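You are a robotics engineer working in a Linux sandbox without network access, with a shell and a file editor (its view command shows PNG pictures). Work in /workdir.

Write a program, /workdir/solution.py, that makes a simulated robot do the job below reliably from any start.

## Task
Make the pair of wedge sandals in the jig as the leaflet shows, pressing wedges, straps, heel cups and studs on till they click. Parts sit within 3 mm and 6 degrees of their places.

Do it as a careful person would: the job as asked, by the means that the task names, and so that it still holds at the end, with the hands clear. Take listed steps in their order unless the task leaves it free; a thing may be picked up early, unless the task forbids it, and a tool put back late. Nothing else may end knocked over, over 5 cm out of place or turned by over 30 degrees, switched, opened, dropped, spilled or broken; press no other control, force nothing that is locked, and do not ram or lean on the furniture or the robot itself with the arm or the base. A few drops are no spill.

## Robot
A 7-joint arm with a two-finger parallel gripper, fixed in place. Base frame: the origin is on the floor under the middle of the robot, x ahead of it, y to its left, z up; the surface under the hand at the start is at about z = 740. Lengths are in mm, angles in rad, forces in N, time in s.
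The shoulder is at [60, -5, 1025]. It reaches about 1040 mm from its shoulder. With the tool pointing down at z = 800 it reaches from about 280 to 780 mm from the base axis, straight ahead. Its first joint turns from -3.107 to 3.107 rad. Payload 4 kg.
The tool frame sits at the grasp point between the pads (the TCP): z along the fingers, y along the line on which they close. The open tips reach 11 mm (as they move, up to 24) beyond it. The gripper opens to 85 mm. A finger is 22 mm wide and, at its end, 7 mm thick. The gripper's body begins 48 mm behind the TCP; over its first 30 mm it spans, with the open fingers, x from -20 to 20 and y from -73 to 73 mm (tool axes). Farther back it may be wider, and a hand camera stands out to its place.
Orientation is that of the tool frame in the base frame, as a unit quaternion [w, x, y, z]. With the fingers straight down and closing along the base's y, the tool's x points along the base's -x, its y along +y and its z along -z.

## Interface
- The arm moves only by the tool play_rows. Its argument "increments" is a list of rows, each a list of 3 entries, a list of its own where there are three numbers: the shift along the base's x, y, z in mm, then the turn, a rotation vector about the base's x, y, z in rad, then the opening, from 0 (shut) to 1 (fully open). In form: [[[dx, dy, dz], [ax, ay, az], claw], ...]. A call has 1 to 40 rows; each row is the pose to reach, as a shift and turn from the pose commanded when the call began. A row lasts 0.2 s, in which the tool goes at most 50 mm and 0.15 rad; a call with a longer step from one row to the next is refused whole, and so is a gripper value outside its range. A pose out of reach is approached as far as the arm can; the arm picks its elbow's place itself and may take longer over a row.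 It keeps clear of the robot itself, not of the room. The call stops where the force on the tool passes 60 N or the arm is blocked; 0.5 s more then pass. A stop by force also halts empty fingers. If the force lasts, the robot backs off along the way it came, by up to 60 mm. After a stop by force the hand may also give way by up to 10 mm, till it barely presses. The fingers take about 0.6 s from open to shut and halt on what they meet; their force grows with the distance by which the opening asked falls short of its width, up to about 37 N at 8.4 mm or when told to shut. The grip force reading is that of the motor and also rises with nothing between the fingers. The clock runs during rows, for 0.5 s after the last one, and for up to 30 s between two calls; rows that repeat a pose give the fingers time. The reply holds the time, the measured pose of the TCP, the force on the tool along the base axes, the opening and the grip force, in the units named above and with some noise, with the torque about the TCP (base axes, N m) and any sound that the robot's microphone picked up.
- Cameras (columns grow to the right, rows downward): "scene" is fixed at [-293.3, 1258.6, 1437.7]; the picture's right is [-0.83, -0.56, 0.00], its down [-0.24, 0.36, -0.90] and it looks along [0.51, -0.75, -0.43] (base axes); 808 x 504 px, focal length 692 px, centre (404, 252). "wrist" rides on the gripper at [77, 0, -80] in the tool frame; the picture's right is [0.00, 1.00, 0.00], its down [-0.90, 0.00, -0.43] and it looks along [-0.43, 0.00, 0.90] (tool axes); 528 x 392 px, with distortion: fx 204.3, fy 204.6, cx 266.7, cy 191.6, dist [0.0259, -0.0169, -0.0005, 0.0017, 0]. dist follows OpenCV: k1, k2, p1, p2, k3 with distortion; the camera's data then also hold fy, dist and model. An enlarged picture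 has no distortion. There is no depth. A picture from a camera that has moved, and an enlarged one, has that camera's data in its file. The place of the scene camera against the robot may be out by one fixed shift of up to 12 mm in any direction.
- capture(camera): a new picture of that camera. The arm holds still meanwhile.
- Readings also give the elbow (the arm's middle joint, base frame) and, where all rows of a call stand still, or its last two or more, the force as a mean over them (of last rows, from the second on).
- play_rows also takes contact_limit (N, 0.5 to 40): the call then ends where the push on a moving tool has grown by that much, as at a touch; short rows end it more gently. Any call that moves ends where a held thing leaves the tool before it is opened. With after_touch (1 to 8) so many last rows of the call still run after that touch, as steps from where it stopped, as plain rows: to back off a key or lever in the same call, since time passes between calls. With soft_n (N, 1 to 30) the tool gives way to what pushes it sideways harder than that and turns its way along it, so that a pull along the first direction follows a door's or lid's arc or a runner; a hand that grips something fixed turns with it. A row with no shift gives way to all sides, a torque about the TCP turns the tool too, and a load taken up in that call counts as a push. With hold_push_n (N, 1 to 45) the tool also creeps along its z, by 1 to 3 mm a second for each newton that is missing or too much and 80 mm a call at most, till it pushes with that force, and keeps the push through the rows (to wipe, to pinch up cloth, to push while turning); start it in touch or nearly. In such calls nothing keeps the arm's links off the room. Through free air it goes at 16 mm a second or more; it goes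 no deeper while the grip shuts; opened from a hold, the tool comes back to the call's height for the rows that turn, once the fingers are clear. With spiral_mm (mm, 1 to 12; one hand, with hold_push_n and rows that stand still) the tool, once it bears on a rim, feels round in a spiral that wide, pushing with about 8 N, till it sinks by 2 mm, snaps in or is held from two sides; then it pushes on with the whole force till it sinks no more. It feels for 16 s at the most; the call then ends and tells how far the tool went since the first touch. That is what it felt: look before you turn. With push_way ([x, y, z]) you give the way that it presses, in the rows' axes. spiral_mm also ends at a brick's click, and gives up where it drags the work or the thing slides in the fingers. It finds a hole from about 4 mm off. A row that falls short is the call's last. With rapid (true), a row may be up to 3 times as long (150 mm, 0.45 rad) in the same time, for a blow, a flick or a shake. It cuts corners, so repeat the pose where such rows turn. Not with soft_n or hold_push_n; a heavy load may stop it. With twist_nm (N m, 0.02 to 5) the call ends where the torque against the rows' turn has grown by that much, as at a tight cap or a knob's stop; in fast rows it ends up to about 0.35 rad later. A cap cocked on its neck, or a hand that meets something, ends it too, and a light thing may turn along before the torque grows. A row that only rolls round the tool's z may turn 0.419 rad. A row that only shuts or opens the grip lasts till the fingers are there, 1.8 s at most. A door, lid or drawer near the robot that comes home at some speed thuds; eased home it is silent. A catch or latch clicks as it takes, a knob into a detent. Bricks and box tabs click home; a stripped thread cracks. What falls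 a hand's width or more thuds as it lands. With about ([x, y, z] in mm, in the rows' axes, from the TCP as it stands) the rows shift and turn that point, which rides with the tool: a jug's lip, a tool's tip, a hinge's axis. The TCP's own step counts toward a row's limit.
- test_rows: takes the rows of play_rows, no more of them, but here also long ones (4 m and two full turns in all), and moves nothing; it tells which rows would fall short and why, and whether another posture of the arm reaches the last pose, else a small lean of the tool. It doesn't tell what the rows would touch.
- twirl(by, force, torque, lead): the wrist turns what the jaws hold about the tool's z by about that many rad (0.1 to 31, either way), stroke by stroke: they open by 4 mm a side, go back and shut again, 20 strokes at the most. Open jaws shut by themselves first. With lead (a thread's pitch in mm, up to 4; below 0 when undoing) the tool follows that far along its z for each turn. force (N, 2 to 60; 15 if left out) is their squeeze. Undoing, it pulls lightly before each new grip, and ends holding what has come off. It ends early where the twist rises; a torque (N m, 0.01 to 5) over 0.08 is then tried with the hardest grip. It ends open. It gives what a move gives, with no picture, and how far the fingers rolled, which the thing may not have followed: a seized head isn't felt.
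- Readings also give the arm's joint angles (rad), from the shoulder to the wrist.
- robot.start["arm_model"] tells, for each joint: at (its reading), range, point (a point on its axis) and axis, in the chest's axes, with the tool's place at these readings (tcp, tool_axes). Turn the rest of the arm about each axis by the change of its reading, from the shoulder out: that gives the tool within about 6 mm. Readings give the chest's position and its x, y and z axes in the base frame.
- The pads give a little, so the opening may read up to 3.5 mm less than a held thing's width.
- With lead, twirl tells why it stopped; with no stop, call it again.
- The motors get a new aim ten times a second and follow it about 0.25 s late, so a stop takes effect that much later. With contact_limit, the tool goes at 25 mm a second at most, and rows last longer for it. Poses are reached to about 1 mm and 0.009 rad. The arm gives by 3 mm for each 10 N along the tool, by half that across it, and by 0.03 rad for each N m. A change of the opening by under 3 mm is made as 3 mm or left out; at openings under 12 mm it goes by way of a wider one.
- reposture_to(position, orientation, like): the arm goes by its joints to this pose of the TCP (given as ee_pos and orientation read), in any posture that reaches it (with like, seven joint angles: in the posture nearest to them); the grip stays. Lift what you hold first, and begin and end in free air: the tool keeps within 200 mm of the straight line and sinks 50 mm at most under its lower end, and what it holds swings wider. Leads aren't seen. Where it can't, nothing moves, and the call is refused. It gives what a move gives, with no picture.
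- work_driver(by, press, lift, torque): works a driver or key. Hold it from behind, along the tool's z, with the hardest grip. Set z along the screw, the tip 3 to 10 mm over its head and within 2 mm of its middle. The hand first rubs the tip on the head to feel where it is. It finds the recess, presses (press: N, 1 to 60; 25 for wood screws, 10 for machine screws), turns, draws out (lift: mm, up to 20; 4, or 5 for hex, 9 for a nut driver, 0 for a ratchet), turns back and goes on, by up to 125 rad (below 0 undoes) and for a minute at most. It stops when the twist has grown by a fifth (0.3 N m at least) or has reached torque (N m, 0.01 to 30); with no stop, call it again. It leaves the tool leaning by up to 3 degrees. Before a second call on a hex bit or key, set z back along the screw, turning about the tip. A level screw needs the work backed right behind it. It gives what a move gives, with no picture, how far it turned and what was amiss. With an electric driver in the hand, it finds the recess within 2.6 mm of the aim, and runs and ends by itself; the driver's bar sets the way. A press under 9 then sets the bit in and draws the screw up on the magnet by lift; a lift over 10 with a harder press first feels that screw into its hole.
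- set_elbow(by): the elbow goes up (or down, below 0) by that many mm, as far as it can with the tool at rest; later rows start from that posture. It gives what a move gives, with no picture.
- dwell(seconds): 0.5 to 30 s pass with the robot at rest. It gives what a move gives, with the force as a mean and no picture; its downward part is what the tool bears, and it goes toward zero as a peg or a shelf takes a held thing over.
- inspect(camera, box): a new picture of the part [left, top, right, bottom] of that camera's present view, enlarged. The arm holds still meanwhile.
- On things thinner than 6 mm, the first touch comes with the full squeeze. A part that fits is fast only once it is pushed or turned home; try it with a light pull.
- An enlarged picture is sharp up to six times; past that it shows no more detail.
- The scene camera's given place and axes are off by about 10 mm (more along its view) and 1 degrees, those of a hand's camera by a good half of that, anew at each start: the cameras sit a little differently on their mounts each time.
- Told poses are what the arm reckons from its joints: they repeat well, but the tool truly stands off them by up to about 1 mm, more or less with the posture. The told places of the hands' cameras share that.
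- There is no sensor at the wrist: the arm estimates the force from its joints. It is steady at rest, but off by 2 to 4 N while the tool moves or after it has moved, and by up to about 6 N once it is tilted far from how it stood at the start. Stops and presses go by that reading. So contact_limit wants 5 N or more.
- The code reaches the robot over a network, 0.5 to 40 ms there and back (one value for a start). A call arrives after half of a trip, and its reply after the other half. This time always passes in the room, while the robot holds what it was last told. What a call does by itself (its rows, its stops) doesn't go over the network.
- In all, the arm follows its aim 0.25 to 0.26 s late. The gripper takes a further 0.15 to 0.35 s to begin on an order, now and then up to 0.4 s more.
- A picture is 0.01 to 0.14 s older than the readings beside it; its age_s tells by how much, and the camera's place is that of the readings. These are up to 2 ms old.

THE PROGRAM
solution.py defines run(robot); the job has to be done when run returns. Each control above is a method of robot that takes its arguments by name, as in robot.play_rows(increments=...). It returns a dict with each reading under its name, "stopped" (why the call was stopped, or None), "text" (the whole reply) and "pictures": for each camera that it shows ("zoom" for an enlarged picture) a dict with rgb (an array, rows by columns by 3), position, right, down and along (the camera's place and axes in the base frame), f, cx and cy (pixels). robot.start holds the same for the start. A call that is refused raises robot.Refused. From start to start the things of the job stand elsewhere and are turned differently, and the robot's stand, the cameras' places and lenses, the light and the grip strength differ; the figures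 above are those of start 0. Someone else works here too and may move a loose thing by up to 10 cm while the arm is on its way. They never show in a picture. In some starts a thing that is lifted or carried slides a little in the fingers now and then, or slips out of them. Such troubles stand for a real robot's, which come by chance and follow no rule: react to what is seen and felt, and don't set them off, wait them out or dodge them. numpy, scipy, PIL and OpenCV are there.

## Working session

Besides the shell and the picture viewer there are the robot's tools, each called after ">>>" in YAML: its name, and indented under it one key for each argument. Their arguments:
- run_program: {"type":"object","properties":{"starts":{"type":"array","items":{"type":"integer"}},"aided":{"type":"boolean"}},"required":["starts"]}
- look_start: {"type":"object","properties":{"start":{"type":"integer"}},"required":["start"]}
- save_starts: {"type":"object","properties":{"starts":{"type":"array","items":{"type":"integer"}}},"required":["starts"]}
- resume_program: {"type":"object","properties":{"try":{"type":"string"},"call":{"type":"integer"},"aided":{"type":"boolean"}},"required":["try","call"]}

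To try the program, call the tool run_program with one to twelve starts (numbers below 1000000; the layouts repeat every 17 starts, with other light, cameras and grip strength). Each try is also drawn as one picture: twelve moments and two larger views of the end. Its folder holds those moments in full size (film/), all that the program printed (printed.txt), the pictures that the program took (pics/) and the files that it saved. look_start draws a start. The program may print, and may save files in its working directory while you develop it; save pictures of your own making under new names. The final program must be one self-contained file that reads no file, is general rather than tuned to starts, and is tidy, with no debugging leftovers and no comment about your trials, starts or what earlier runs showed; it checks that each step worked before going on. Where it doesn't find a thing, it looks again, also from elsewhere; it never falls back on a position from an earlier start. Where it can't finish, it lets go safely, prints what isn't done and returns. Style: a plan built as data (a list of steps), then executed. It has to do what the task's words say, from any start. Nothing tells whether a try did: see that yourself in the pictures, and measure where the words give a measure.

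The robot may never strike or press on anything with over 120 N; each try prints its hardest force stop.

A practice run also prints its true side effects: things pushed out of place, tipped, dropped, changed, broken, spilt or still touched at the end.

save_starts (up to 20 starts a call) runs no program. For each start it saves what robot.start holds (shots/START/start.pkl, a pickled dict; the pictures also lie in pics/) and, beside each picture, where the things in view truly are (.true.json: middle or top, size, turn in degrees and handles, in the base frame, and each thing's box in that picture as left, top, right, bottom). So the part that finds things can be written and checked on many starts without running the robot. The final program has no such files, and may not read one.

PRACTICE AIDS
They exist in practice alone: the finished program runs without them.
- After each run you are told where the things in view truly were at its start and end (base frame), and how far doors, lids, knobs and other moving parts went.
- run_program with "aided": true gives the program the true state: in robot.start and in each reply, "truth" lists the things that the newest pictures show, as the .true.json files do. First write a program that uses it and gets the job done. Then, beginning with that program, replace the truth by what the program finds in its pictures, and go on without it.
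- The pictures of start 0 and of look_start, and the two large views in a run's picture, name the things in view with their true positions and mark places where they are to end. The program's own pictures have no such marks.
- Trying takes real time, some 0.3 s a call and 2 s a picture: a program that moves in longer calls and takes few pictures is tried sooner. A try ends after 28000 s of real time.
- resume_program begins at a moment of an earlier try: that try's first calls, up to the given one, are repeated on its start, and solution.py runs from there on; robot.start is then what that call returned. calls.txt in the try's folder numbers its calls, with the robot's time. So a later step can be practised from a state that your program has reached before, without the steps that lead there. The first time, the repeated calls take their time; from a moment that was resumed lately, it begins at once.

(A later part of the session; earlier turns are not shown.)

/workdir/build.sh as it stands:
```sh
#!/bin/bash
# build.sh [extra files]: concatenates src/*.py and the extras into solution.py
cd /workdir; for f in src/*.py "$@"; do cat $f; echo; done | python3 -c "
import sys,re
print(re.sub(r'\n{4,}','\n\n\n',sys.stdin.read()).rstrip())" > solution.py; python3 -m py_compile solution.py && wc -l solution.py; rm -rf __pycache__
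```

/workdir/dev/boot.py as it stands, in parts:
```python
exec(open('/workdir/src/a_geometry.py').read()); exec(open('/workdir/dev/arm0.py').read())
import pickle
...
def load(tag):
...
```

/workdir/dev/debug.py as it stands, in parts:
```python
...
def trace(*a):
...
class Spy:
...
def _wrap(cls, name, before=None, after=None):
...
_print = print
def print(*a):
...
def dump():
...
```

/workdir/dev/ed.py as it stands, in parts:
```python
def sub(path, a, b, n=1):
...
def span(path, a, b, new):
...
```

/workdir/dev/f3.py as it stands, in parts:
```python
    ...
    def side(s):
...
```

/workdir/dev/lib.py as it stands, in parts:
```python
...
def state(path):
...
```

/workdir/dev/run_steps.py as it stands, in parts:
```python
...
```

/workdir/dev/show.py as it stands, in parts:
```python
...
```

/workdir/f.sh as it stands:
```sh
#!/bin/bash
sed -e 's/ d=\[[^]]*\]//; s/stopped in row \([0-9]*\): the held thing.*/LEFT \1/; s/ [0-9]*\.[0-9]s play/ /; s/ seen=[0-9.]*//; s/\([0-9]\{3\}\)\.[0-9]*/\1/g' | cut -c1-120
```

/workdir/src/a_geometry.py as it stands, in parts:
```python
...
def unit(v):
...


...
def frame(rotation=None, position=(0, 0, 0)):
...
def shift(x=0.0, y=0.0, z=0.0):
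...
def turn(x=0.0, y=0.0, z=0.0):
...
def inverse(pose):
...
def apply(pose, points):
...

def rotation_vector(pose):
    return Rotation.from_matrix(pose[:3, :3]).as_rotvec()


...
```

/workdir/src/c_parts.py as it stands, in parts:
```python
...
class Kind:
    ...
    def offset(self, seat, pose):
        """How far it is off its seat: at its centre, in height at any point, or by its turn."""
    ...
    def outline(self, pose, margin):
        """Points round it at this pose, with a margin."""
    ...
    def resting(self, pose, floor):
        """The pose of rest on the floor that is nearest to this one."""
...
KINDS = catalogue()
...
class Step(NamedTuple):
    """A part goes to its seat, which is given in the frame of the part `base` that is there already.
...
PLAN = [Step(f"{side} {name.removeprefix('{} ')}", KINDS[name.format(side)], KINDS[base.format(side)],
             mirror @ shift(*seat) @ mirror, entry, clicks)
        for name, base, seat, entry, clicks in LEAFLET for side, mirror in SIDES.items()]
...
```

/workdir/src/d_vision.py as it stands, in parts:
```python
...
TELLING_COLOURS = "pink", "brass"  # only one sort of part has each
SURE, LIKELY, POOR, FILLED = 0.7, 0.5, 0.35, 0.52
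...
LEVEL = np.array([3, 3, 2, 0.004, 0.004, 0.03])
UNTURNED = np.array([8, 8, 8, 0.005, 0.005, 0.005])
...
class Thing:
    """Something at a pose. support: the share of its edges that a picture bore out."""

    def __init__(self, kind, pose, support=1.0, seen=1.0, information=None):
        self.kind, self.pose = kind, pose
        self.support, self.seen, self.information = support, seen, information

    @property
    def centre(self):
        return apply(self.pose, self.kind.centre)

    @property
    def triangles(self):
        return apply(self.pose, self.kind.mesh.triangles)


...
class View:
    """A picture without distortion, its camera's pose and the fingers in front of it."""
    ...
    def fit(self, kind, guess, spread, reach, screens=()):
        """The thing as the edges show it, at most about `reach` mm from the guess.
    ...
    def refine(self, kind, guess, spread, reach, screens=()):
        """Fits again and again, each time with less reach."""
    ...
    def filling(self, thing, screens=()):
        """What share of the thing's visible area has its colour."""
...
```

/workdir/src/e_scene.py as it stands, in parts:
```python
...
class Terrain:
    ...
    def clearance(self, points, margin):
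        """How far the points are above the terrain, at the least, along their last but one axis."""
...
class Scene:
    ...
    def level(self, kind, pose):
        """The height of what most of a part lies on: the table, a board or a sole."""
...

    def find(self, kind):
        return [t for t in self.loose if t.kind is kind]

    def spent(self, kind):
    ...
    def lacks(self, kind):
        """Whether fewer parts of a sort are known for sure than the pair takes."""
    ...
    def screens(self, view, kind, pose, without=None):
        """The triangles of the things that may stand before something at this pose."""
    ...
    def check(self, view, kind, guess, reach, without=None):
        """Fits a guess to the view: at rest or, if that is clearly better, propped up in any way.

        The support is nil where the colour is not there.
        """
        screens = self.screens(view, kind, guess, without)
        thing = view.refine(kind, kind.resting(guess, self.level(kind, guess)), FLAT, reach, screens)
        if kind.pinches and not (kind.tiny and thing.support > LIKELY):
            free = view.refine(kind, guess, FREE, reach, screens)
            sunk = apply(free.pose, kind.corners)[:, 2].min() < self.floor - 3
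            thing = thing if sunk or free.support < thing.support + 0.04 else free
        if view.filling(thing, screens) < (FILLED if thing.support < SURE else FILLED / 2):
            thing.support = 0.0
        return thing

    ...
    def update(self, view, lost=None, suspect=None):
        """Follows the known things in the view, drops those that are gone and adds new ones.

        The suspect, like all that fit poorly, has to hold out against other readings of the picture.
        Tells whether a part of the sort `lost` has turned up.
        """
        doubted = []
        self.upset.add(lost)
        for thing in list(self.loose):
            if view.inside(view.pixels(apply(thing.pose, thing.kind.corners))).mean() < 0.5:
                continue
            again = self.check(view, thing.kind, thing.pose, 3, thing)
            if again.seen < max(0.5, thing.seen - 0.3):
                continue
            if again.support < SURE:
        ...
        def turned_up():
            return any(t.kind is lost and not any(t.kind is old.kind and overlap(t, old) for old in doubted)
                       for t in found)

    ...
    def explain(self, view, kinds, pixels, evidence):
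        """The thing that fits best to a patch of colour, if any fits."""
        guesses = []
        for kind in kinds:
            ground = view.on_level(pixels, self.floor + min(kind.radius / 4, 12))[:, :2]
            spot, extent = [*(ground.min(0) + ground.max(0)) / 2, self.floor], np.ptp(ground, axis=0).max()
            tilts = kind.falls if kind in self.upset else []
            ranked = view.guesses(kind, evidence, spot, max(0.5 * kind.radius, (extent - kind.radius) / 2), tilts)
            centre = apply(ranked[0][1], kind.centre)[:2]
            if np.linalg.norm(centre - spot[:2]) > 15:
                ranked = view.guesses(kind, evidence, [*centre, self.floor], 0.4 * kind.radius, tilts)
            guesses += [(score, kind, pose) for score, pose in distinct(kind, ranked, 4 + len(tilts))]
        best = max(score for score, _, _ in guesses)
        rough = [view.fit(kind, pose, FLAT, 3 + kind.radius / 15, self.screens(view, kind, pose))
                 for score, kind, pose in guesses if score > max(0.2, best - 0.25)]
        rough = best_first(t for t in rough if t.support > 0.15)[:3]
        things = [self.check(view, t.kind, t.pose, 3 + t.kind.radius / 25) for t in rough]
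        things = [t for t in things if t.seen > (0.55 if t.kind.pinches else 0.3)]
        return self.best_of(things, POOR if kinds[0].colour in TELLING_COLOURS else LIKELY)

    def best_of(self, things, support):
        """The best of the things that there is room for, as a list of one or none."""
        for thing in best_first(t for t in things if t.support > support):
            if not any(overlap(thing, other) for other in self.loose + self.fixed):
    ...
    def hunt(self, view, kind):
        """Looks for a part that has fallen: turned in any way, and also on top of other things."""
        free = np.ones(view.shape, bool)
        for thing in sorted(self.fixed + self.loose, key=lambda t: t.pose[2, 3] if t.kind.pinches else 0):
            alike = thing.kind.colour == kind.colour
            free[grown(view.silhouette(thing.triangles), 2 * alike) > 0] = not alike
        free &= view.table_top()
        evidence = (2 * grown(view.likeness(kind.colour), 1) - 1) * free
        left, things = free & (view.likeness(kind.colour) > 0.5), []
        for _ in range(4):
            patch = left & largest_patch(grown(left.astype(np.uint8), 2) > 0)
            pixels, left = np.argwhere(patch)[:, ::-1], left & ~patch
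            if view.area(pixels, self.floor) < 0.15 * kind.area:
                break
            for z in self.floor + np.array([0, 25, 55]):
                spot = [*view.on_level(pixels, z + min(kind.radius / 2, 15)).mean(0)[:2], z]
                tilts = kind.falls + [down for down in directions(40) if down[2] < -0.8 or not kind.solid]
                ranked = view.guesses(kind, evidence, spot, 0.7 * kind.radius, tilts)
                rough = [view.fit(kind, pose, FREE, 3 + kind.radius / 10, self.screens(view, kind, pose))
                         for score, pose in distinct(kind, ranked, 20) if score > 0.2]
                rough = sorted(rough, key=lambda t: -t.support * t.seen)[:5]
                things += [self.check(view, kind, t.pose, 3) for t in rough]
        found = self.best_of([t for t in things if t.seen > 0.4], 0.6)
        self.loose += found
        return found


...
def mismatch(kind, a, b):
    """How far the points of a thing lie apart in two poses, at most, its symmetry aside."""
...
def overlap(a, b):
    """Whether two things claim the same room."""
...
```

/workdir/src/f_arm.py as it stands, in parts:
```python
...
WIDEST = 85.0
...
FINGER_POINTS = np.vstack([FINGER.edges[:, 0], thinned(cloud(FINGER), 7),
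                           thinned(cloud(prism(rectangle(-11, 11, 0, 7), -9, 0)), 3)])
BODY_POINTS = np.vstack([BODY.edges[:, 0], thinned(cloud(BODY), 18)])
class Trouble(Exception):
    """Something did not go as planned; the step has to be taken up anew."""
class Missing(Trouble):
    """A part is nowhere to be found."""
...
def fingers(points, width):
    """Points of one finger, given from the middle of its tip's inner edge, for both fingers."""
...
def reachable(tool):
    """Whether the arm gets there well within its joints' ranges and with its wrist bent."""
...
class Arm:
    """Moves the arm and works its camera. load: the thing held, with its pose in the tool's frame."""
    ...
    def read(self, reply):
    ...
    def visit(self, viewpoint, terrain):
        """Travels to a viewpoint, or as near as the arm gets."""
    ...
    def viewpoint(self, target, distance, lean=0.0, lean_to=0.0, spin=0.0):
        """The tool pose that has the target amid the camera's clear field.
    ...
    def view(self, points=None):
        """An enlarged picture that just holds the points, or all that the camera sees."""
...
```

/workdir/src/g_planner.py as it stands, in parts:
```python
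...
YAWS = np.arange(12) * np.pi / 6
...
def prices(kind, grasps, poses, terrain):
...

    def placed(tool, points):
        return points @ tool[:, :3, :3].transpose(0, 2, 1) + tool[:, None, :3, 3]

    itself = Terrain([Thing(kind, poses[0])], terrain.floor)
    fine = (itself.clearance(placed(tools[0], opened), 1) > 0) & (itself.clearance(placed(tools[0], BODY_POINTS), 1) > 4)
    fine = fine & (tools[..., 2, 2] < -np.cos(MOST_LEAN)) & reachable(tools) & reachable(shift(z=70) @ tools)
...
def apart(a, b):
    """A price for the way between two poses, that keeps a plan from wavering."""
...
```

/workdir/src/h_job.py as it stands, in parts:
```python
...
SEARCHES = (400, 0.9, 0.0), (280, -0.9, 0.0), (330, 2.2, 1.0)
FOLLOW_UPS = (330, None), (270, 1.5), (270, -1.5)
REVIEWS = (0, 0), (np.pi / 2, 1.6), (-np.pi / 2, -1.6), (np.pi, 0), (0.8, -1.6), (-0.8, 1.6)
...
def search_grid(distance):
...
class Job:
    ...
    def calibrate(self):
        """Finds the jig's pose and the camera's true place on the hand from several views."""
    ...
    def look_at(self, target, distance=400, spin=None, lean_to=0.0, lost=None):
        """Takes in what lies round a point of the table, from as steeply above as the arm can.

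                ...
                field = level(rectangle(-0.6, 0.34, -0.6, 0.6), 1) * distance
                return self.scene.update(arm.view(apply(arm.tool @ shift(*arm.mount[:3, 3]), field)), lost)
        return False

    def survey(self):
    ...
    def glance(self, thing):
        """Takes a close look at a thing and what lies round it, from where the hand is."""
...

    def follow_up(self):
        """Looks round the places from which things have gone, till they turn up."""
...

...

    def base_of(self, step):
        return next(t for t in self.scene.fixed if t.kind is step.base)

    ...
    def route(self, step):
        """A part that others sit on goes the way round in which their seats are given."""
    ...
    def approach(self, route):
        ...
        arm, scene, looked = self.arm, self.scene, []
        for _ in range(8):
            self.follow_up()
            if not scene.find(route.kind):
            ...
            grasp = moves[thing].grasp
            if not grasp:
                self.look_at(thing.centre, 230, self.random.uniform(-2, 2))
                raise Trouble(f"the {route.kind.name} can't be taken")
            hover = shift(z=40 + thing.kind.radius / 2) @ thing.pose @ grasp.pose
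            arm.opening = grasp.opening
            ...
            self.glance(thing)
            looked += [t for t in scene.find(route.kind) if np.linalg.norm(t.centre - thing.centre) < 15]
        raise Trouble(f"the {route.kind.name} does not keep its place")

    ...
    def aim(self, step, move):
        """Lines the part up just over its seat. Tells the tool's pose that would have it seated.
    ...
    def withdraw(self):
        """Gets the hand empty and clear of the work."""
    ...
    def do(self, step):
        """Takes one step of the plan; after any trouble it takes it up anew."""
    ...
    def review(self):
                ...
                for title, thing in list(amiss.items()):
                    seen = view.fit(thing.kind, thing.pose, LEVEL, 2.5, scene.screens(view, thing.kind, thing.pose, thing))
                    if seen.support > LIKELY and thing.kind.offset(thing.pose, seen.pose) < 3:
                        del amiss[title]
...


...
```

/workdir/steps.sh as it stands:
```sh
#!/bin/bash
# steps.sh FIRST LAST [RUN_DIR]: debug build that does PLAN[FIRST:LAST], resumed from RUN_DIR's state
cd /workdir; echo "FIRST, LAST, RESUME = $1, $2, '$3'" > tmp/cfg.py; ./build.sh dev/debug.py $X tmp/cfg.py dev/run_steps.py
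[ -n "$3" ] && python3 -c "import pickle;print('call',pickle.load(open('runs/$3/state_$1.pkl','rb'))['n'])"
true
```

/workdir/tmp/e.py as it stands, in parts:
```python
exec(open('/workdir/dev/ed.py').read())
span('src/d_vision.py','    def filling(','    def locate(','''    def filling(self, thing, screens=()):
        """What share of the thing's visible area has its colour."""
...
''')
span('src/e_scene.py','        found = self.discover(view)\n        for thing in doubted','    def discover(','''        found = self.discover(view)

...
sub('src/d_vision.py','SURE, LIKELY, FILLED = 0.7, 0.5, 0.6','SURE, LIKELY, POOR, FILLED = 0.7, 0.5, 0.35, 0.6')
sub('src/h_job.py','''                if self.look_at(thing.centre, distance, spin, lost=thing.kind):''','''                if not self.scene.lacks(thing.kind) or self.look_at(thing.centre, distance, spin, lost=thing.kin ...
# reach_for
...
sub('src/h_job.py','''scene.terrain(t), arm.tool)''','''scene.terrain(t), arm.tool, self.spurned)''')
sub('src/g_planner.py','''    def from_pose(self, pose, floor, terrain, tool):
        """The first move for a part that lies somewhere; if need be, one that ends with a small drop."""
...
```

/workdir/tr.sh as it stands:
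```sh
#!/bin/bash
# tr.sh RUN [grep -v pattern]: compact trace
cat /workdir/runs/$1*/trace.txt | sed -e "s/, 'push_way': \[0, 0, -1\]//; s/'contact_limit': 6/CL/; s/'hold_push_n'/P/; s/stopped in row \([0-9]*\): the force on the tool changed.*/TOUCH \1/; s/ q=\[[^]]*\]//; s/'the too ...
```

```bash
cd /workdir && cat dev/ed.py && python3 - <<'E'
exec(open('dev/ed.py').read())
J='src/h_job.py'; S='src/e_scene.py'
sub(J,"FOLLOW_UPS = (330, None), (270, 1.5), (270, -1.5)","FOLLOW_UPS = (330, None), (450, 1.5), (270, -1.5), (450, -1.5)")
sub(J,"""        Tells whether a part of the sort `lost` has turned up.
        \"\"\"
        arm, terrain, target""","""        Gives the parts of the sort `lost` that have turned up.
        \"\"\"
        arm, terrain, target""")
sub(J,"""field)), lost)
        return False""","""field)), lost)
        return []""")
span(J,"    def follow_up(self):","    def base_of(self, step):",'''    def face(self, thing, side):
        """Brings the camera close to a thing, with a free sight from as near to this side as may be."""
        arm, terrain = self.arm, self.scene.terrain()
        poses = np.array([arm.viewpoint(thing.centre, distance + thing.kind.radius, lean, lean_to, spin)
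                          for distance in (160, 240) for lean in (0.1, 0.35, 0.6) for lean_to in YAWS
                          for spin in np.linspace(-2, 2, 5)])
        hand = placed(poses, np.vstack([BODY_POINTS, fingers(FINGER_POINTS, arm.opening)]))
        eyes = (poses @ arm.mount)[:, :3, 3]
        rays = np.linspace(thing.centre, eyes, 30, axis=1)[:, 3:]
        price = (10 * ~reachable(poses) + 20 * (terrain.clearance(hand, 22) < 15)
                 + (self.scene.terrain(thing).clearance(rays, 4) < 0)
                 + np.linalg.norm(unit(eyes - thing.centre) - side, axis=1)
                 + [0.1 * apart(arm.tool, pose) + pose[2, 3] / 1000 for pose in poses])
        arm.visit(poses[np.argmin(price)], terrain)

    def examine(self, thing):
        """Looks closely at a thing from a new side. Tells whether it is there; if not, it is forgotten."""
        scene, sight = self.scene, (self.arm.tool @ self.arm.mount)[:3, 3] - thing.centre
        bearing = np.arctan2(sight[1], sight[0]) + self.random.uniform(1.5, 4.8)
        self.face(thing, apply(turn(z=bearing), [0.5, 0, 0.87]))
        self.glance(thing)
        near = scene.find(thing.kind, near=thing)
        scene.loose = [t for t in scene.loose if t not in near or t.credible]
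        return any(t.credible for t in near)

    def seek(self, kind, *view):
        """Looks for a lost part. Tells whether it has turned up and a close look bears that out."""
        return any(self.examine(thing) for thing in self.look_at(*view, lost=kind))

    def follow_up(self):
        """Looks round the places from which things have gone, till they turn up."""
        for thing in list(self.scene.gone):
            for distance, spin in FOLLOW_UPS:
                if not self.scene.lacks(thing.kind) or self.seek(thing.kind, thing.centre, distance, spin):
                    break
        self.scene.gone = []

    def search(self, kind):
        """Looks all over the table for a sort of part, from nearer and from other sides each time."""
        for distance, spin, lean_to in SEARCHES:
            places = [apply(self.jig.pose, [x, y, 0]) for x, y in search_grid(distance)]
            while places:
                places.sort(key=lambda place: -np.linalg.norm(place - self.arm.tool[:3, 3]))
                if self.seek(kind, places.pop(), distance, spin, lean_to):
                    return
        raise Missing(f"no {kind.name} is to be found")

''')
sub(J,"""        for _ in range(8):
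            self.follow_up()""","""        for _ in range(10):
            self.follow_up()""")
sub(J,"""            if not grasp:
                self.look_at(thing.centre, 230, self.random.uniform(-2, 2))
                raise Trouble(f"the {route.kind.name} can't be taken")
""","""            if not grasp or (thing in looked and not thing.credible):
                if not self.examine(thing):
                    scene.gone.append(thing)
                continue
""")
sub(J,"""            looked += [t for t in scene.find(route.kind) if np.linalg.norm(t.centre - thing.centre) < 15]
        raise Trouble(f"the {route.kind.name} does not keep its place")""","""            looked += [t for t in scene.find(route.kind) if np.linalg.norm(t.centre - thing.centre) < 15]
        raise Trouble(f"the {route.kind.name} can't be taken")""")
sub(J,"""                    seen = view.fit(thing.kind, thing.pose, LEVEL, 2.5, scene.screens(view, thing.kind, thing.pose, thing))
                    if seen.support > LIKELY and thing.kind.offset(thing.pose, seen.pose) < 3:""","""                    screens = scene.screens(view, thing.kind, thing.pose, thing)
                    seen = view.refine(thing.kind, thing.pose, UNTURNED, 4, screens)
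                    if seen.support > LIKELY and thing.kind.offset(thing.pose, seen.pose) < 4:""")
sub(S,"""    def find(self, kind):
        return [t for t in self.loose if t.kind is kind]
""","""    def find(self, kind, near=None):
        return [t for t in self.loose if t.kind is kind
                and (near is None or np.linalg.norm(t.centre - near.centre) < kind.radius + 15)]
""")
sub(S,"Tells whether a part of the sort `lost` has turned up.","Gives the parts of the sort `lost` that have turned up.")
sub(S,"""            return any(t.kind is lost and not any(t.kind is old.kind and overlap(t, old) for old in doubted)
                       for t in found)""","""            return [t for t in found if t.kind is lost
                    and not any(t.kind is old.kind and overlap(t, old) for old in doubted)]""")
sub(S,"""        return self.best_of(things, POOR if kinds[0].colour in TELLING_COLOURS else LIKELY)

    def best_of(self, things, support):
        \"\"\"The best of the things that there is room for, as a list of one or none.\"\"\"
        for thing in best_first(t for t in things if t.support > support):""","""        return self.best_of(t for t in things if t.credible)

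    def best_of(self, things):
        \"\"\"The best of the things that there is room for, as a list of one or none.\"\"\"
        for thing in best_first(things):""")
sub(S,"found = self.best_of([t for t in things if t.seen > 0.4], 0.6)","found = self.best_of(t for t in things if t.seen > 0.4 and t.support > 0.6)")
sub(S,"""            thing = thing if sunk or free.support < thing.support + 0.04 else free
""","""            if not sunk and free.support > thing.support + 0.04:
                rest = kind.resting(free.pose, self.level(kind, free.pose))
                thing, free.pose = free, rest if mismatch(kind, rest, free.pose) < 2.6 else free.pose
""")
sub('src/d_vision.py',"""    @property
    def triangles(self):
        return apply(self.pose, self.kind.mesh.triangles)
""","""    @property
    def triangles(self):
        return apply(self.pose, self.kind.mesh.triangles)

    @property
    def credible(self):
        return self.support > (POOR if self.kind.colour in TELLING_COLOURS else LIKELY)
""")
sub('src/g_planner.py',"""
    def placed(tool, points):
        return points @ tool[:, :3, :3].transpose(0, 2, 1) + tool[:, None, :3, 3]

""","")
sub('src/a_geometry.py',"def rotation_vector(pose):",'''def placed(poses, points):
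    """The points under each of many poses."""
    return points @ poses[:, :3, :3].transpose(0, 2, 1) + poses[:, None, :3, 3]


def rotation_vector(pose):''')
E
cat > dev/t35.py <<'E'
exec(open('/workdir/dev/lib.py').read())
import re
for run in sys.argv[1:]:
    j=state(f'runs/{run}/state_20.pkl'); sc=j.scene; L=open(f'runs/{run}/trace.txt').read().split('\n')
    k=max(i for i,l in enumerate(L) if l.startswith('  SEEN')); views=[int(re.search(r'view (\d+)',l)[1]) for l in L[k:] if ' view ' in l]
    LOGS=pickle.load(open(f'runs/{run}/log.pkl','rb')); best={}
    for i in views:
        e=LOGS[i]; v=View(e['pic'],e['tool']@e['mount'],e['fingers'].astype(float),e['blue'])
        for st,th in zip(PLAN,sc.fixed[-20:]):
            if best.get(st.title,(0,0,0))[0]>0.65: continue
            t=v.refine(th.kind,th.pose,UNTURNED,4,sc.screens(v,th.kind,th.pose,th)); o=th.kind.offset(th.pose,t.pose)
            if o<4: best[st.title]=max(best.get(st.title,(0,0,0)),(round(t.support,2),round(o,1),i))
    print(run,len(views),len(best),[(k,*map(float,v)) for k,v in best.items() if v[0]<0.62])
E
python3 dev/t35.py 037_start23 037_start10 037_start17 037_start19 037_start24 036_start11 036_start22
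```

```text
def sub(path, a, b, n=1):
    path = '/workdir/' + path
    s=open(path).read(); assert a in s, (path,a); open(path,'w').write(s.replace(a,b,n))
def span(path, a, b, new):
    path = '/workdir/' + path
    s=open(path).read(); i=s.index(a); j=s.index(b,i+1) if b else len(s); open(path,'w').write(s[:i]+new+s[j:])
037_start23 5 20 [('right toe strap', 0.48, 0.8, 179.0)]
037_start10 2 19 [('left outsole', 0.61, 2.0, 174.0)]
037_start17 2 20 []
037_start19 2 19 []
037_start24 2 19 [('right midsole', 0.61, 1.3, 160.0)]
036_start11 3 20 []
036_start22 1 18 [('left outsole', 0.38, 2.8, 175.0)]
```

```bash
cd /workdir && python3 - <<'E'
exec(open('dev/ed.py').read())
J='src/h_job.py'
sub(J,"""                    seen = view.refine(thing.kind, thing.pose, UNTURNED, 4, screens)
                    if seen.support > LIKELY and thing.kind.offset(thing.pose, seen.pose) < 4:""","""                    seen = view.fit(thing.kind, thing.pose, LEVEL, 2.5, screens)
                    enough = POOR if view.filling(seen, screens) > FILLED else LIKELY
                    if seen.support > enough and thing.kind.offset(thing.pose, seen.pose) < 3:""")
sub('dev/t35.py',"t=v.refine(th.kind,th.pose,UNTURNED,4,sc.screens(v,th.kind,th.pose,th)); o=","scr=sc.screens(v,th.kind,th.pose,th); t=v.fit(th.kind,th.pose,LEVEL,2.5,scr); t.support+=0.15*(v.filling(t,scr)>FILLED); o=")
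E
python3 dev/t35.py 037_start23 037_start10 036_start22
cat > dev/x3.py <<'E'
# injected drops: DROPS maps a part of the step title to how many times it is dropped
DROPS = dict(eval(open('/workdir/tmp/drops.txt').read())); _play = Arm.play; _rng = np.random.default_rng(int.from_bytes(os.getcwd().encode()[-12:], 'little') % 2**32); CUR = ['']
_wrap(Job, 'do', lambda self, step: CUR.__setitem__(0, step.title))
def play(self, poses, **options):
    key = next((k for k, n in DROPS.items() if k in CUR[0] and n > 0), None)
    if key and not options and self.holding and len(poses) >= 7 and _rng.random() < 0.8:
        DROPS[key] -= 1; k = int(_rng.integers(2, min(len(poses) - 2, 17))); batch = poses[:k + 4]
        rows = [[(p[:3, 3] - self.aim[:3, 3]).tolist(), rotation_vector(p @ inverse(self.aim)).tolist(), float((self.opening if i < k else min(self.width + 14, 85)) / WIDEST)] for i, p in enumerate(batch)]
        self.read(self.robot.play_rows(increments=rows)); self.aim = batch[-1].copy(); self.held_width = np.inf
        return 'INJECTED: the held thing left the tool'
    return _play(self, poses, **options)
Arm.play = play
E
cat > dev/run_x.py <<'E'
# fake seats on the bare jig
def run(robot):
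    global PLAN
    try:
        job = Job(Spy(robot)); job.calibrate(); job.survey()
        names = eval(open('/workdir/tmp/names.txt').read())
        PLAN = [Step(f'{i} {n}', KINDS[n], KINDS['jig'], shift(-62 + 124 * (i % 2), -85 + 60 * (i // 2), 0), 5, False) for i, n in enumerate(names)]
        for step in PLAN:
            try:
                job.do(step); t = job.scene.fixed[-1]
                for side in ([0, -0.7, 0.7],):
                    job.face(t, apply(frame(job.jig.pose[:3, :3]), side)); job.arm.view(t.kind.outline(t.pose, 8)).entry['fits'].append((t.kind.name, t.pose, 0)); trace('FINAL')
            except Trouble as t:
                print('FAILED', t); job.withdraw()
    except Exception:
        trace(traceback.format_exc()); _print(traceback.format_exc()[-150:])
    finally:
        dump()
E
echo "['stud','stud','small flower','small flower','large flower','large flower']" > tmp/names.txt; echo "{f'{i} ':2 for i in range(8)}" > tmp/drops.txt
./build.sh dev/debug.py dev/x3.py dev/run_x.py
```

```text
037_start23 5 20 []
037_start10 2 20 []
036_start22 1 20 [('left outsole', 0.54, 1.0, 175.0)]
2140 solution.py
```

>>> run_program:
  starts: [0,1,2,3]

```text
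start 0: the program ran to its end; ended at 3038 s after 1230 calls; force stops 0; side effects: none; picture: runs/041_start0/film.png
truly, at the start (base frame, mm): left outsole middle [442.0, 235.0, 752.0], turned -87.0 degrees; left midsole middle [435.0, 347.0, 744.0], turned -90.0 degrees; large flower middle [543.0, 509.0, 743.0], turned 34.0 degrees; small flower middle [720.0, 226.0, 743.0], turned -126.0 degrees; right outsole middle [436.0, -130.0, 752.0], turned 104.0 degrees; right midsole middle [450.0, -259.0, 744.0], turned -90.0 degrees; large flower middle [713.0, -3.0, 743.0], turned -88.0 degrees; small flower middle [708.0, 84.0, 743.0], turned 117.0 degrees; left cork wedge middle [404.0, 539.0, 758.0], turned -3.0 degrees; left toe strap middle [735.0, 395.0, 751.0], turned 86.0 degrees; narrow strap middle [833.0, 304.0, 749.0], turned 48.0 degrees; instep strap middle [643.0, 205.0, 754.0], turned 47.0 degrees; heel cup middle [612.0, 141.0, 761.0], turned -38.0 degrees; flower stud middle [691.0, 305.0, 746.0], turned -173.0 degrees; right cork wedge middle [457.0, -438.0, 758.0], turned -151.0 degrees; right toe strap middle [629.0, -414.0, 755.0], turned 78.0 degrees
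truly, at the end (base frame, mm): left outsole middle [442.0, 235.0, 752.0], turned -87.0 degrees; left midsole middle [435.0, 347.0, 744.0], turned -90.0 degrees; large flower middle [489.0, -9.0, 753.0], turned 3.0 degrees; small flower middle [434.0, -12.0, 753.0], turned -151.0 degrees; right outsole middle [436.0, -130.0, 752.0], turned 104.0 degrees; right midsole middle [450.0, -259.0, 744.0], turned -90.0 degrees; large flower middle [494.0, 112.0, 753.0], turned -90.0 degrees; small flower middle [489.0, -53.0, 753.0], turned -18.0 degrees; left cork wedge middle [404.0, 539.0, 758.0], turned -3.0 degrees; left toe strap middle [735.0, 395.0, 751.0], turned 86.0 degrees; narrow strap middle [833.0, 304.0, 749.0], turned 48.0 degrees; instep strap middle [643.0, 205.0, 754.0], turned 47.0 degrees; heel cup middle [612.0, 141.0, 761.0], turned -38.0 degrees; flower stud middle [560.0, 180.0, 746.0], turned -114.0 degrees; right cork wedge middle [457.0, -438.0, 758.0], turned -151.0 degrees; right toe strap middle [629.0, -414.0, 755.0], turned 78.0 degrees
0 stud: INJECTED: the held thing left the tool
1 stud: the part has moved
1 stud: the stud can't be taken
1 stud: the stud can't be taken
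1 stud: the part has moved
1 stud: the stud can't be taken
1 stud: the stud can't be taken
1 stud: the grip missed
1 stud: the part has moved
FAILED the 1 stud would not go on
2 small flower: INJECTED: the held thing left the tool
2 small flower: the part does not go in
2 small flower: INJECTED: the held thing left the tool
2 small flower: the part does not go in
2 small flower: the part does not go in
2 small flower: the part does not go in
2 small flower: the part does not go in
2 small flower: the part does not go in
FAILED the 2 small flower would not go on
3 small flower: INJECTED: the held thing left the tool
3 small flower: INJECTED: the held thing left the tool
4 large flower: INJECTED: the held thing left the tool
5 large flower: the part does not go in
5 large flower: INJECTED: the held thing left the tool
5 large flower: the part is not home
5 large flower: the part is not home
5 large flower: the part is not home
5 large flower: the part is not home
5 large flower: the part is not home
5 large flower: the part is not home
FAILED the 5 large flower would not go on

start 1: the program ran to its end; ended at 771 s after 316 calls; force stops 0; side effects: none; picture: runs/041_start1/film.png
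truly, at the start (base frame, mm): left outsole middle [452.0, 289.0, 752.0], turned -93.0 degrees; left midsole middle [444.0, 397.0, 744.0], turned -89.0 degrees; large flower middle [638.0, 204.0, 743.0], turned -86.0 degrees; small flower middle [699.0, 482.0, 743.0], turned -174.0 degrees; right outsole middle [438.0, -112.0, 752.0], turned -91.0 degrees; right midsole middle [450.0, -209.0, 744.0], turned -90.0 degrees; large flower middle [640.0, -13.0, 743.0], turned -90.0 degrees; small flower middle [731.0, 171.0, 743.0], turned 98.0 degrees; left cork wedge middle [418.0, 583.0, 758.0], turned -173.0 degrees; left toe strap middle [609.0, 608.0, 751.0], turned -154.0 degrees; narrow strap middle [737.0, 401.0, 749.0], turned -19.0 degrees; instep strap middle [732.0, 259.0, 750.0], turned 129.0 degrees; heel cup middle [638.0, 128.0, 761.0], turned -101.0 degrees; flower stud middle [707.0, 95.0, 746.0], turned -37.0 degrees; right cork wedge middle [469.0, -400.0, 758.0], turned -164.0 degrees; right toe strap middle [711.0, -230.0, 751.0], turned -28.0 degrees
truly, at the end (base frame, mm): left outsole middle [452.0, 289.0, 752.0], turned -93.0 degrees; left midsole middle [444.0, 397.0, 744.0], turned -89.0 degrees; large flower middle [491.0, 37.0, 753.0], turned -80.0 degrees; small flower middle [434.0, 163.0, 753.0], turned -150.0 degrees; right outsole middle [438.0, -112.0, 752.0], turned -91.0 degrees; right midsole middle [450.0, -209.0, 744.0], turned -90.0 degrees; large flower middle [493.0, 162.0, 753.0], turned -90.0 degrees; small flower middle [433.0, 37.0, 753.0], turned -90.0 degrees; left cork wedge middle [418.0, 583.0, 758.0], turned -173.0 degrees; left toe strap middle [609.0, 608.0, 751.0], turned -154.0 degrees; narrow strap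 middle [737.0, 401.0, 749.0], turned -19.0 degrees; instep strap middle [732.0, 259.0, 750.0], turned 129.0 degrees; heel cup middle [638.0, 128.0, 761.0], turned -101.0 degrees; flower stud middle [373.0, 162.0, 756.0], turned -28.0 degrees; right cork wedge middle [468.0, -400.0, 758.0], turned -164.0 degrees; right toe strap middle [711.0, -230.0, 751.0], turned -28.0 degrees
0 stud: INJECTED: the held thing left the tool
0 stud: the grip missed
1 stud: INJECTED: the held thing left the tool
1 stud: the stud is not seen in the hand
1 stud: INJECTED: the held thing left the tool
1 stud: the part has moved
1 stud: the part has moved
1 stud: the part has moved
1 stud: the part has moved
1 stud: the part has moved
FAILED the 1 stud would not go on
2 small flower: INJECTED: the held thing left the tool
2 small flower: INJECTED: the held thing left the tool
3 small flower: the part has moved
3 small flower: INJECTED: the held thing left the tool
5 large flower: INJECTED: the held thing left the tool

start 2: the program ran to its end; ended at 1503 s after 662 calls; force stops 0; side effects: none; picture: runs/041_start2/film.png
truly, at the start (base frame, mm): left outsole middle [395.0, 181.0, 752.0], turned -89.0 degrees; left midsole middle [401.0, 296.0, 744.0], turned -91.0 degrees; large flower middle [652.0, -48.0, 743.0], turned -171.0 degrees; small flower middle [669.0, 168.0, 743.0], turned -1.0 degrees; right outsole middle [401.0, -193.0, 752.0], turned -91.0 degrees; right midsole middle [395.0, -299.0, 744.0], turned -90.0 degrees; large flower middle [590.0, -113.0, 743.0], turned -90.0 degrees; small flower middle [680.0, 62.0, 743.0], turned -60.0 degrees; left cork wedge middle [351.0, 493.0, 758.0], turned -11.0 degrees; left toe strap middle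 [650.0, 520.0, 751.0], turned -146.0 degrees; narrow strap middle [601.0, 281.0, 754.0], turned 84.0 degrees; instep strap middle [685.0, 412.0, 750.0], turned -77.0 degrees; heel cup middle [599.0, 69.0, 761.0], turned 55.0 degrees; flower stud middle [657.0, 328.0, 746.0], turned -149.0 degrees; right cork wedge middle [439.0, -504.0, 758.0], turned 161.0 degrees; right toe strap middle [655.0, -303.0, 751.0], turned -16.0 degrees
truly, at the end (base frame, mm): left outsole middle [395.0, 181.0, 752.0], turned -89.0 degrees; left midsole middle [401.0, 296.0, 744.0], turned -91.0 degrees; large flower middle [444.0, 62.0, 753.0], turned -88.0 degrees; small flower middle [384.0, 62.0, 753.0], turned -30.0 degrees; right outsole middle [401.0, -193.0, 752.0], turned -91.0 degrees; right midsole middle [395.0, -299.0, 744.0], turned -90.0 degrees; large flower middle [443.0, -62.0, 753.0], turned -141.0 degrees; small flower middle [591.0, 68.0, 743.0], turned 6.0 degrees; left cork wedge middle [351.0, 493.0, 758.0], turned -11.0 degrees; left toe strap middle [650.0, 520.0, 751.0], turned -146.0 degrees; narrow strap middle [601.0, 281.0, 754.0], turned 84.0 degrees; instep strap middle [685.0, 412.0, 750.0], turned -77.0 degrees; heel cup middle [601.0, 71.0, 761.0], turned 75.0 degrees; flower stud middle [508.0, 200.0, 748.0], turned -131.0 degrees; right cork wedge middle [439.0, -504.0, 758.0], turned 161.0 degrees; right toe strap middle [655.0, -303.0, 751.0], turned -16.0 degrees
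0 stud: INJECTED: the held thing left the tool
1 stud: the stud can't be taken
1 stud: the stud can't be taken
1 stud: the stud can't be taken
1 stud: the stud can't be taken
1 stud: the stud can't be taken
1 stud: the stud can't be taken
1 stud: the stud can't be taken
1 stud: the stud can't be taken
FAILED the 1 stud would not go on
2 small flower: INJECTED: the held thing left the tool
3 small flower: the small flower can't be taken
3 small flower: the small flower can't be taken
3 small flower: the small flower can't be taken
3 small flower: the small flower can't be taken
3 small flower: the small flower can't be taken
3 small flower: the small flower can't be taken
3 small flower: the small flower can't be taken
3 small flower: the small flower can't be taken
FAILED the 3 small flower would not go on
4 large flower: INJECTED: the held thing left the tool
4 large flower: INJECTED: the held thing left the tool
4 large flower: the grip missed
5 large flower: INJECTED: the held thing left the tool
5 large flower: INJECTED: the held thing left the tool

start 3: the program ran to its end; ended at 4949 s after 1087 calls; force stops 0; side effects: sandal stud l on the floor; picture: runs/041_start3/film.png
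truly, at the start (base frame, mm): left outsole middle [422.0, 352.0, 752.0], turned -90.0 degrees; left midsole middle [465.0, 456.0, 744.0], turned -92.0 degrees; large flower middle [703.0, 478.0, 743.0], turned 22.0 degrees; small flower middle [615.0, 127.0, 743.0], turned -33.0 degrees; right outsole middle [413.0, -35.0, 752.0], turned -78.0 degrees; right midsole middle [450.0, -159.0, 744.0], turned -90.0 degrees; large flower middle [709.0, 72.0, 743.0], turned -78.0 degrees; small flower middle [739.0, 238.0, 743.0], turned 151.0 degrees; left cork wedge middle [458.0, 636.0, 758.0], turned 40.0 degrees; left toe strap middle [771.0, 599.0, 751.0], turned 153.0 degrees; narrow strap middle [641.0, 284.0, 752.0], turned -179.0 degrees; instep strap middle [726.0, 157.0, 750.0], turned -62.0 degrees; heel cup middle [635.0, 206.0, 761.0], turned -77.0 degrees; flower stud middle [750.0, 303.0, 746.0], turned 107.0 degrees; right cork wedge middle [411.0, -350.0, 758.0], turned -154.0 degrees; right toe strap middle [697.0, -122.0, 751.0], turned -150.0 degrees
truly, at the end (base frame, mm): left outsole middle [422.0, 352.0, 752.0], turned -90.0 degrees; left midsole middle [465.0, 456.0, 744.0], turned -92.0 degrees; large flower middle [490.0, 89.0, 753.0], turned 12.0 degrees; small flower middle [434.0, 212.0, 753.0], turned -29.0 degrees; right outsole middle [413.0, -35.0, 752.0], turned -78.0 degrees; right midsole middle [450.0, -159.0, 744.0], turned -90.0 degrees; large flower middle [492.0, 213.0, 753.0], turned -88.0 degrees; small flower middle [499.0, 40.0, 753.0], turned 47.0 degrees; left cork wedge middle [458.0, 636.0, 758.0], turned 40.0 degrees; left toe strap middle [771.0, 599.0, 751.0], turned 153.0 degrees; narrow strap middle [641.0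, 284.0, 752.0], turned -179.0 degrees; instep strap middle [726.0, 157.0, 750.0], turned -62.0 degrees; heel cup middle [635.0, 206.0, 761.0], turned -77.0 degrees; right cork wedge middle [411.0, -350.0, 758.0], turned -154.0 degrees; right toe strap middle [697.0, -122.0, 751.0], turned -150.0 degrees; narrow strap middle [614.0, -309.0, 752.0], turned 33.0 degrees
0 stud: INJECTED: the held thing left the tool
1 stud: INJECTED: the held thing left the tool
FAILED no stud is to be found
3 small flower: INJECTED: the held thing left the tool
3 small flower: INJECTED: the held thing left the tool
FAILED no small flower is to be found
4 large flower: INJECTED: the held thing left the tool
4 large flower: INJECTED: the held thing left the tool
5 large flower: INJECTED: the held thing left the tool
5 large flower: INJECTED: the held thing left the tool
5 large flower: the part does not go in
5 large flower: the part does not go in
5 large flower: the part does not go in
5 large flower: the part is not home
5 large flower: the part is not home
5 large flower: the part is not home
FAILED the 5 large flower would not go on
```

```bash
cd /workdir; ls runs | tail -8; ./tr.sh 041_start2 'w=[0-9.]*/[01] $' | ./f.sh | sed -n '25,75p'
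```

```text
037_start20
037_start21
037_start23
037_start24
041_start0
041_start1
041_start2
041_start3
 + right toe strap c=[ 656 -303 750] yaw=-15.2 tilt=90.0 sup=0.81
STEP 0 0 stud call=31 t=82 cpu=35
 PICK stud c=[657 328 746] yaw=9.0 tilt=0.0 sup=0.90 w=14.9 lean=13 goal=[657 330 766]
 #37 [11] {CL} p=[657, 330, 765] F=[0.1, 0.2, 3.6] w=24.4/0 TOUCH 10
 #39 [1] p=[656, 330, 766] F=[0.1, -0.5, 1.5] w=14.8/49 
 #40 [4] p=[656, 330, 791] F=[1.0, 0.3, -1.3] w=14.8/49 
!! 0 stud: INJECTED: the held thing left the tool
 + stud c=[507 199 747] yaw=134 tilt=90.0 sup=0.76
 PICK stud c=[ 744 -204 746] yaw=-1.9 tilt=0.0 sup=0.67 w=14.9 lean=13 goal=[ 744 -201 766 ]
 #52 [11] {CL} p=[744, -201, 765] F=[-0.8, 0.2, 3.2] w=25.2/0 TOUCH 11
 #54 [1] p=[745, -201, 766] F=[0.0, -0.2, 0.8] w=14.8/49 
 #55 [4] p=[744, -201, 791] F=[0.0, -0.6, 0.2] w=14.8/49 
 #56 [17] p=[322, 64.5, 799] F=[0.8, -0.1, 1.6] w=14.8/49 
 load sup=0.70 moved [ 0.1 -0.59 0.71] [-0.1 0. -0. ]
 #58 [3] p=[323, 65.0, 788] F=[0.0, -0.1, 1.1] w=14.8/49 
 load sup=0.70 moved [ 0.17 -0.04 -0.28] [-0.1 0. -0. ]
 levelfit jig sup=0.60 off=0.2
 base [ 0.39 -0.17 0.15] [-0. 0. 0.15]
 #60 [4] p=[323, 65.0, 785] F=[1.4, -0.9, 3.0] w=14.8/49 
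 AIMED goal=[322 64.38 777 ] off [0.49 0.62 7.9 ] [-0.14 0.31 0.01]
 #61 [10] {CL} p=[323, 64.6, 776] F=[-0.1, -0.9, 7.5] w=14.8/49 
 #62 [5] {P: 3.0} p=[323, 64.6, 776] F=[0.0, -0.9, 4.4] w=14.8/49 
 SEEN [ 0.06 -0.56 0.83] [-0. -0.01 0. ] mis=1.0 sup=0.98
FINAL
STEP 1 1 stud call=69 t=152 cpu=44
!! 1 stud: the stud can't be taken
 + stud c=[506 199 747] yaw=-179 tilt=90.0 sup=0.61
 - stud c=[506 199 747] yaw=-179 tilt=90.0 sup=0.53
!! 1 stud: the stud can't be taken
 + stud c=[507 200 747] yaw=-43.6 tilt=90.0 sup=0.62
 - stud c=[505 197 747] yaw=-42.3 tilt=90.0 sup=0.55
 + stud c=[507 196 756] yaw=59.5 tilt=96.8 sup=0.64
 - stud c=[507 194 757] yaw=51.9 tilt=104 sup=0.22
!! 1 stud: the stud can't be taken
!! 1 stud: the stud can't be taken
 + stud c=[508 199 747] yaw=-38.5 tilt=90.0 sup=0.67
 - stud c=[506 198 747] yaw=132 tilt=90.0 sup=0.58
 + stud c=[508 200 747] yaw=-40.3 tilt=90.0 sup=0.70
 - stud c=[507 199 747] yaw=-62.5 tilt=90.0 sup=0.58
!! 1 stud: the stud can't be taken
!! 1 stud: the stud can't be taken
!! 1 stud: the stud can't be taken
 + stud c=[506 199 747] yaw=179 tilt=90.0 sup=0.51
 - stud c=[505 197 747] yaw=-180 tilt=90.0 sup=0.40
 + stud c=[507 199 747] yaw=-36.5 tilt=90.0 sup=0.91
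 - stud c=[506 199 747] yaw=179 tilt=90.0 sup=0.46
!! 1 stud: the stud can't be taken
!! FAILED the 1 stud would not go on
STEP 2 2 small flower call=290 t=689 cpu=125
 PICK small flower c=[679 62.4 742] yaw=-0.3 tilt=0.0 sup=0.86 w=27.8 lean=0 goal=[679 62.41 764]
 #295 [10] {CL} p=[680, 62.2, 762] F=[0.1, -1.7, 2.4] w=37.9/0 TOUCH 10
```

```bash
cd /workdir && grep -n "view [0-9]* f\|stud  " runs/041_start2/trace.txt | sed -n '18,75p' | cut -c1-110 | awk '/view/{printf "%s ", $4; next} {print "\n" $0}' | cut -c1-130; python3 dev/show.py 041_start2 $(seq 26 37) -c 6 -s 0.6
```

```text
15 16 
62:  PICK stud             c=[657.4 328.4 746.3] yaw=9.0 tilt=0.0 sup=0.90 seen=1.00 w=14.9 lean=13 goal=[657.
17 18 
76:      + stud             c=[507.3 199.8 747.4] yaw=134.7 tilt=90.0 sup=0.76 seen=0.86
19 20 
81:  PICK stud             c=[ 744.5 -204.4  746.4] yaw=-1.9 tilt=0.0 sup=0.67 seen=1.00 w=14.9 lean=13 goal=[
21 22 23 24 25 26 27 28 29 30 31 32 33 34 35 36 
139:      + stud             c=[506.1 199.9 747.4] yaw=-179.6 tilt=90.0 sup=0.61 seen=0.80

140:      - stud             c=[506.3 199.5 747.4] yaw=-179.9 tilt=90.0 sup=0.53 seen=0.85
37 38 39 40 41 42 43 44 45 46 47 48 
170:      + stud             c=[507.9 200.  747.4] yaw=-43.6 tilt=90.0 sup=0.62 seen=0.79

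171:      - stud             c=[505.9 197.7 747.4] yaw=-42.3 tilt=90.0 sup=0.55 seen=0.70
49 50 
177:      + stud             c=[507.7 196.  756.2] yaw=59.5 tilt=96.8 sup=0.64 seen=1.00
51 52 
182:      ~ 3.3 stud             c=[507.3 194.1 757.1] yaw=51.9 tilt=104.3 sup=0.54 seen=1.00
53 54 
189:      - stud             c=[507.3 194.1 757.1] yaw=51.9 tilt=104.3 sup=0.22 seen=1.00
55 56 57 58 59 
203:      ~ 3.0 stud             c=[507.8 200.1 747.4] yaw=146.1 tilt=90.0 sup=0.93 seen=0.98
60 61 
```

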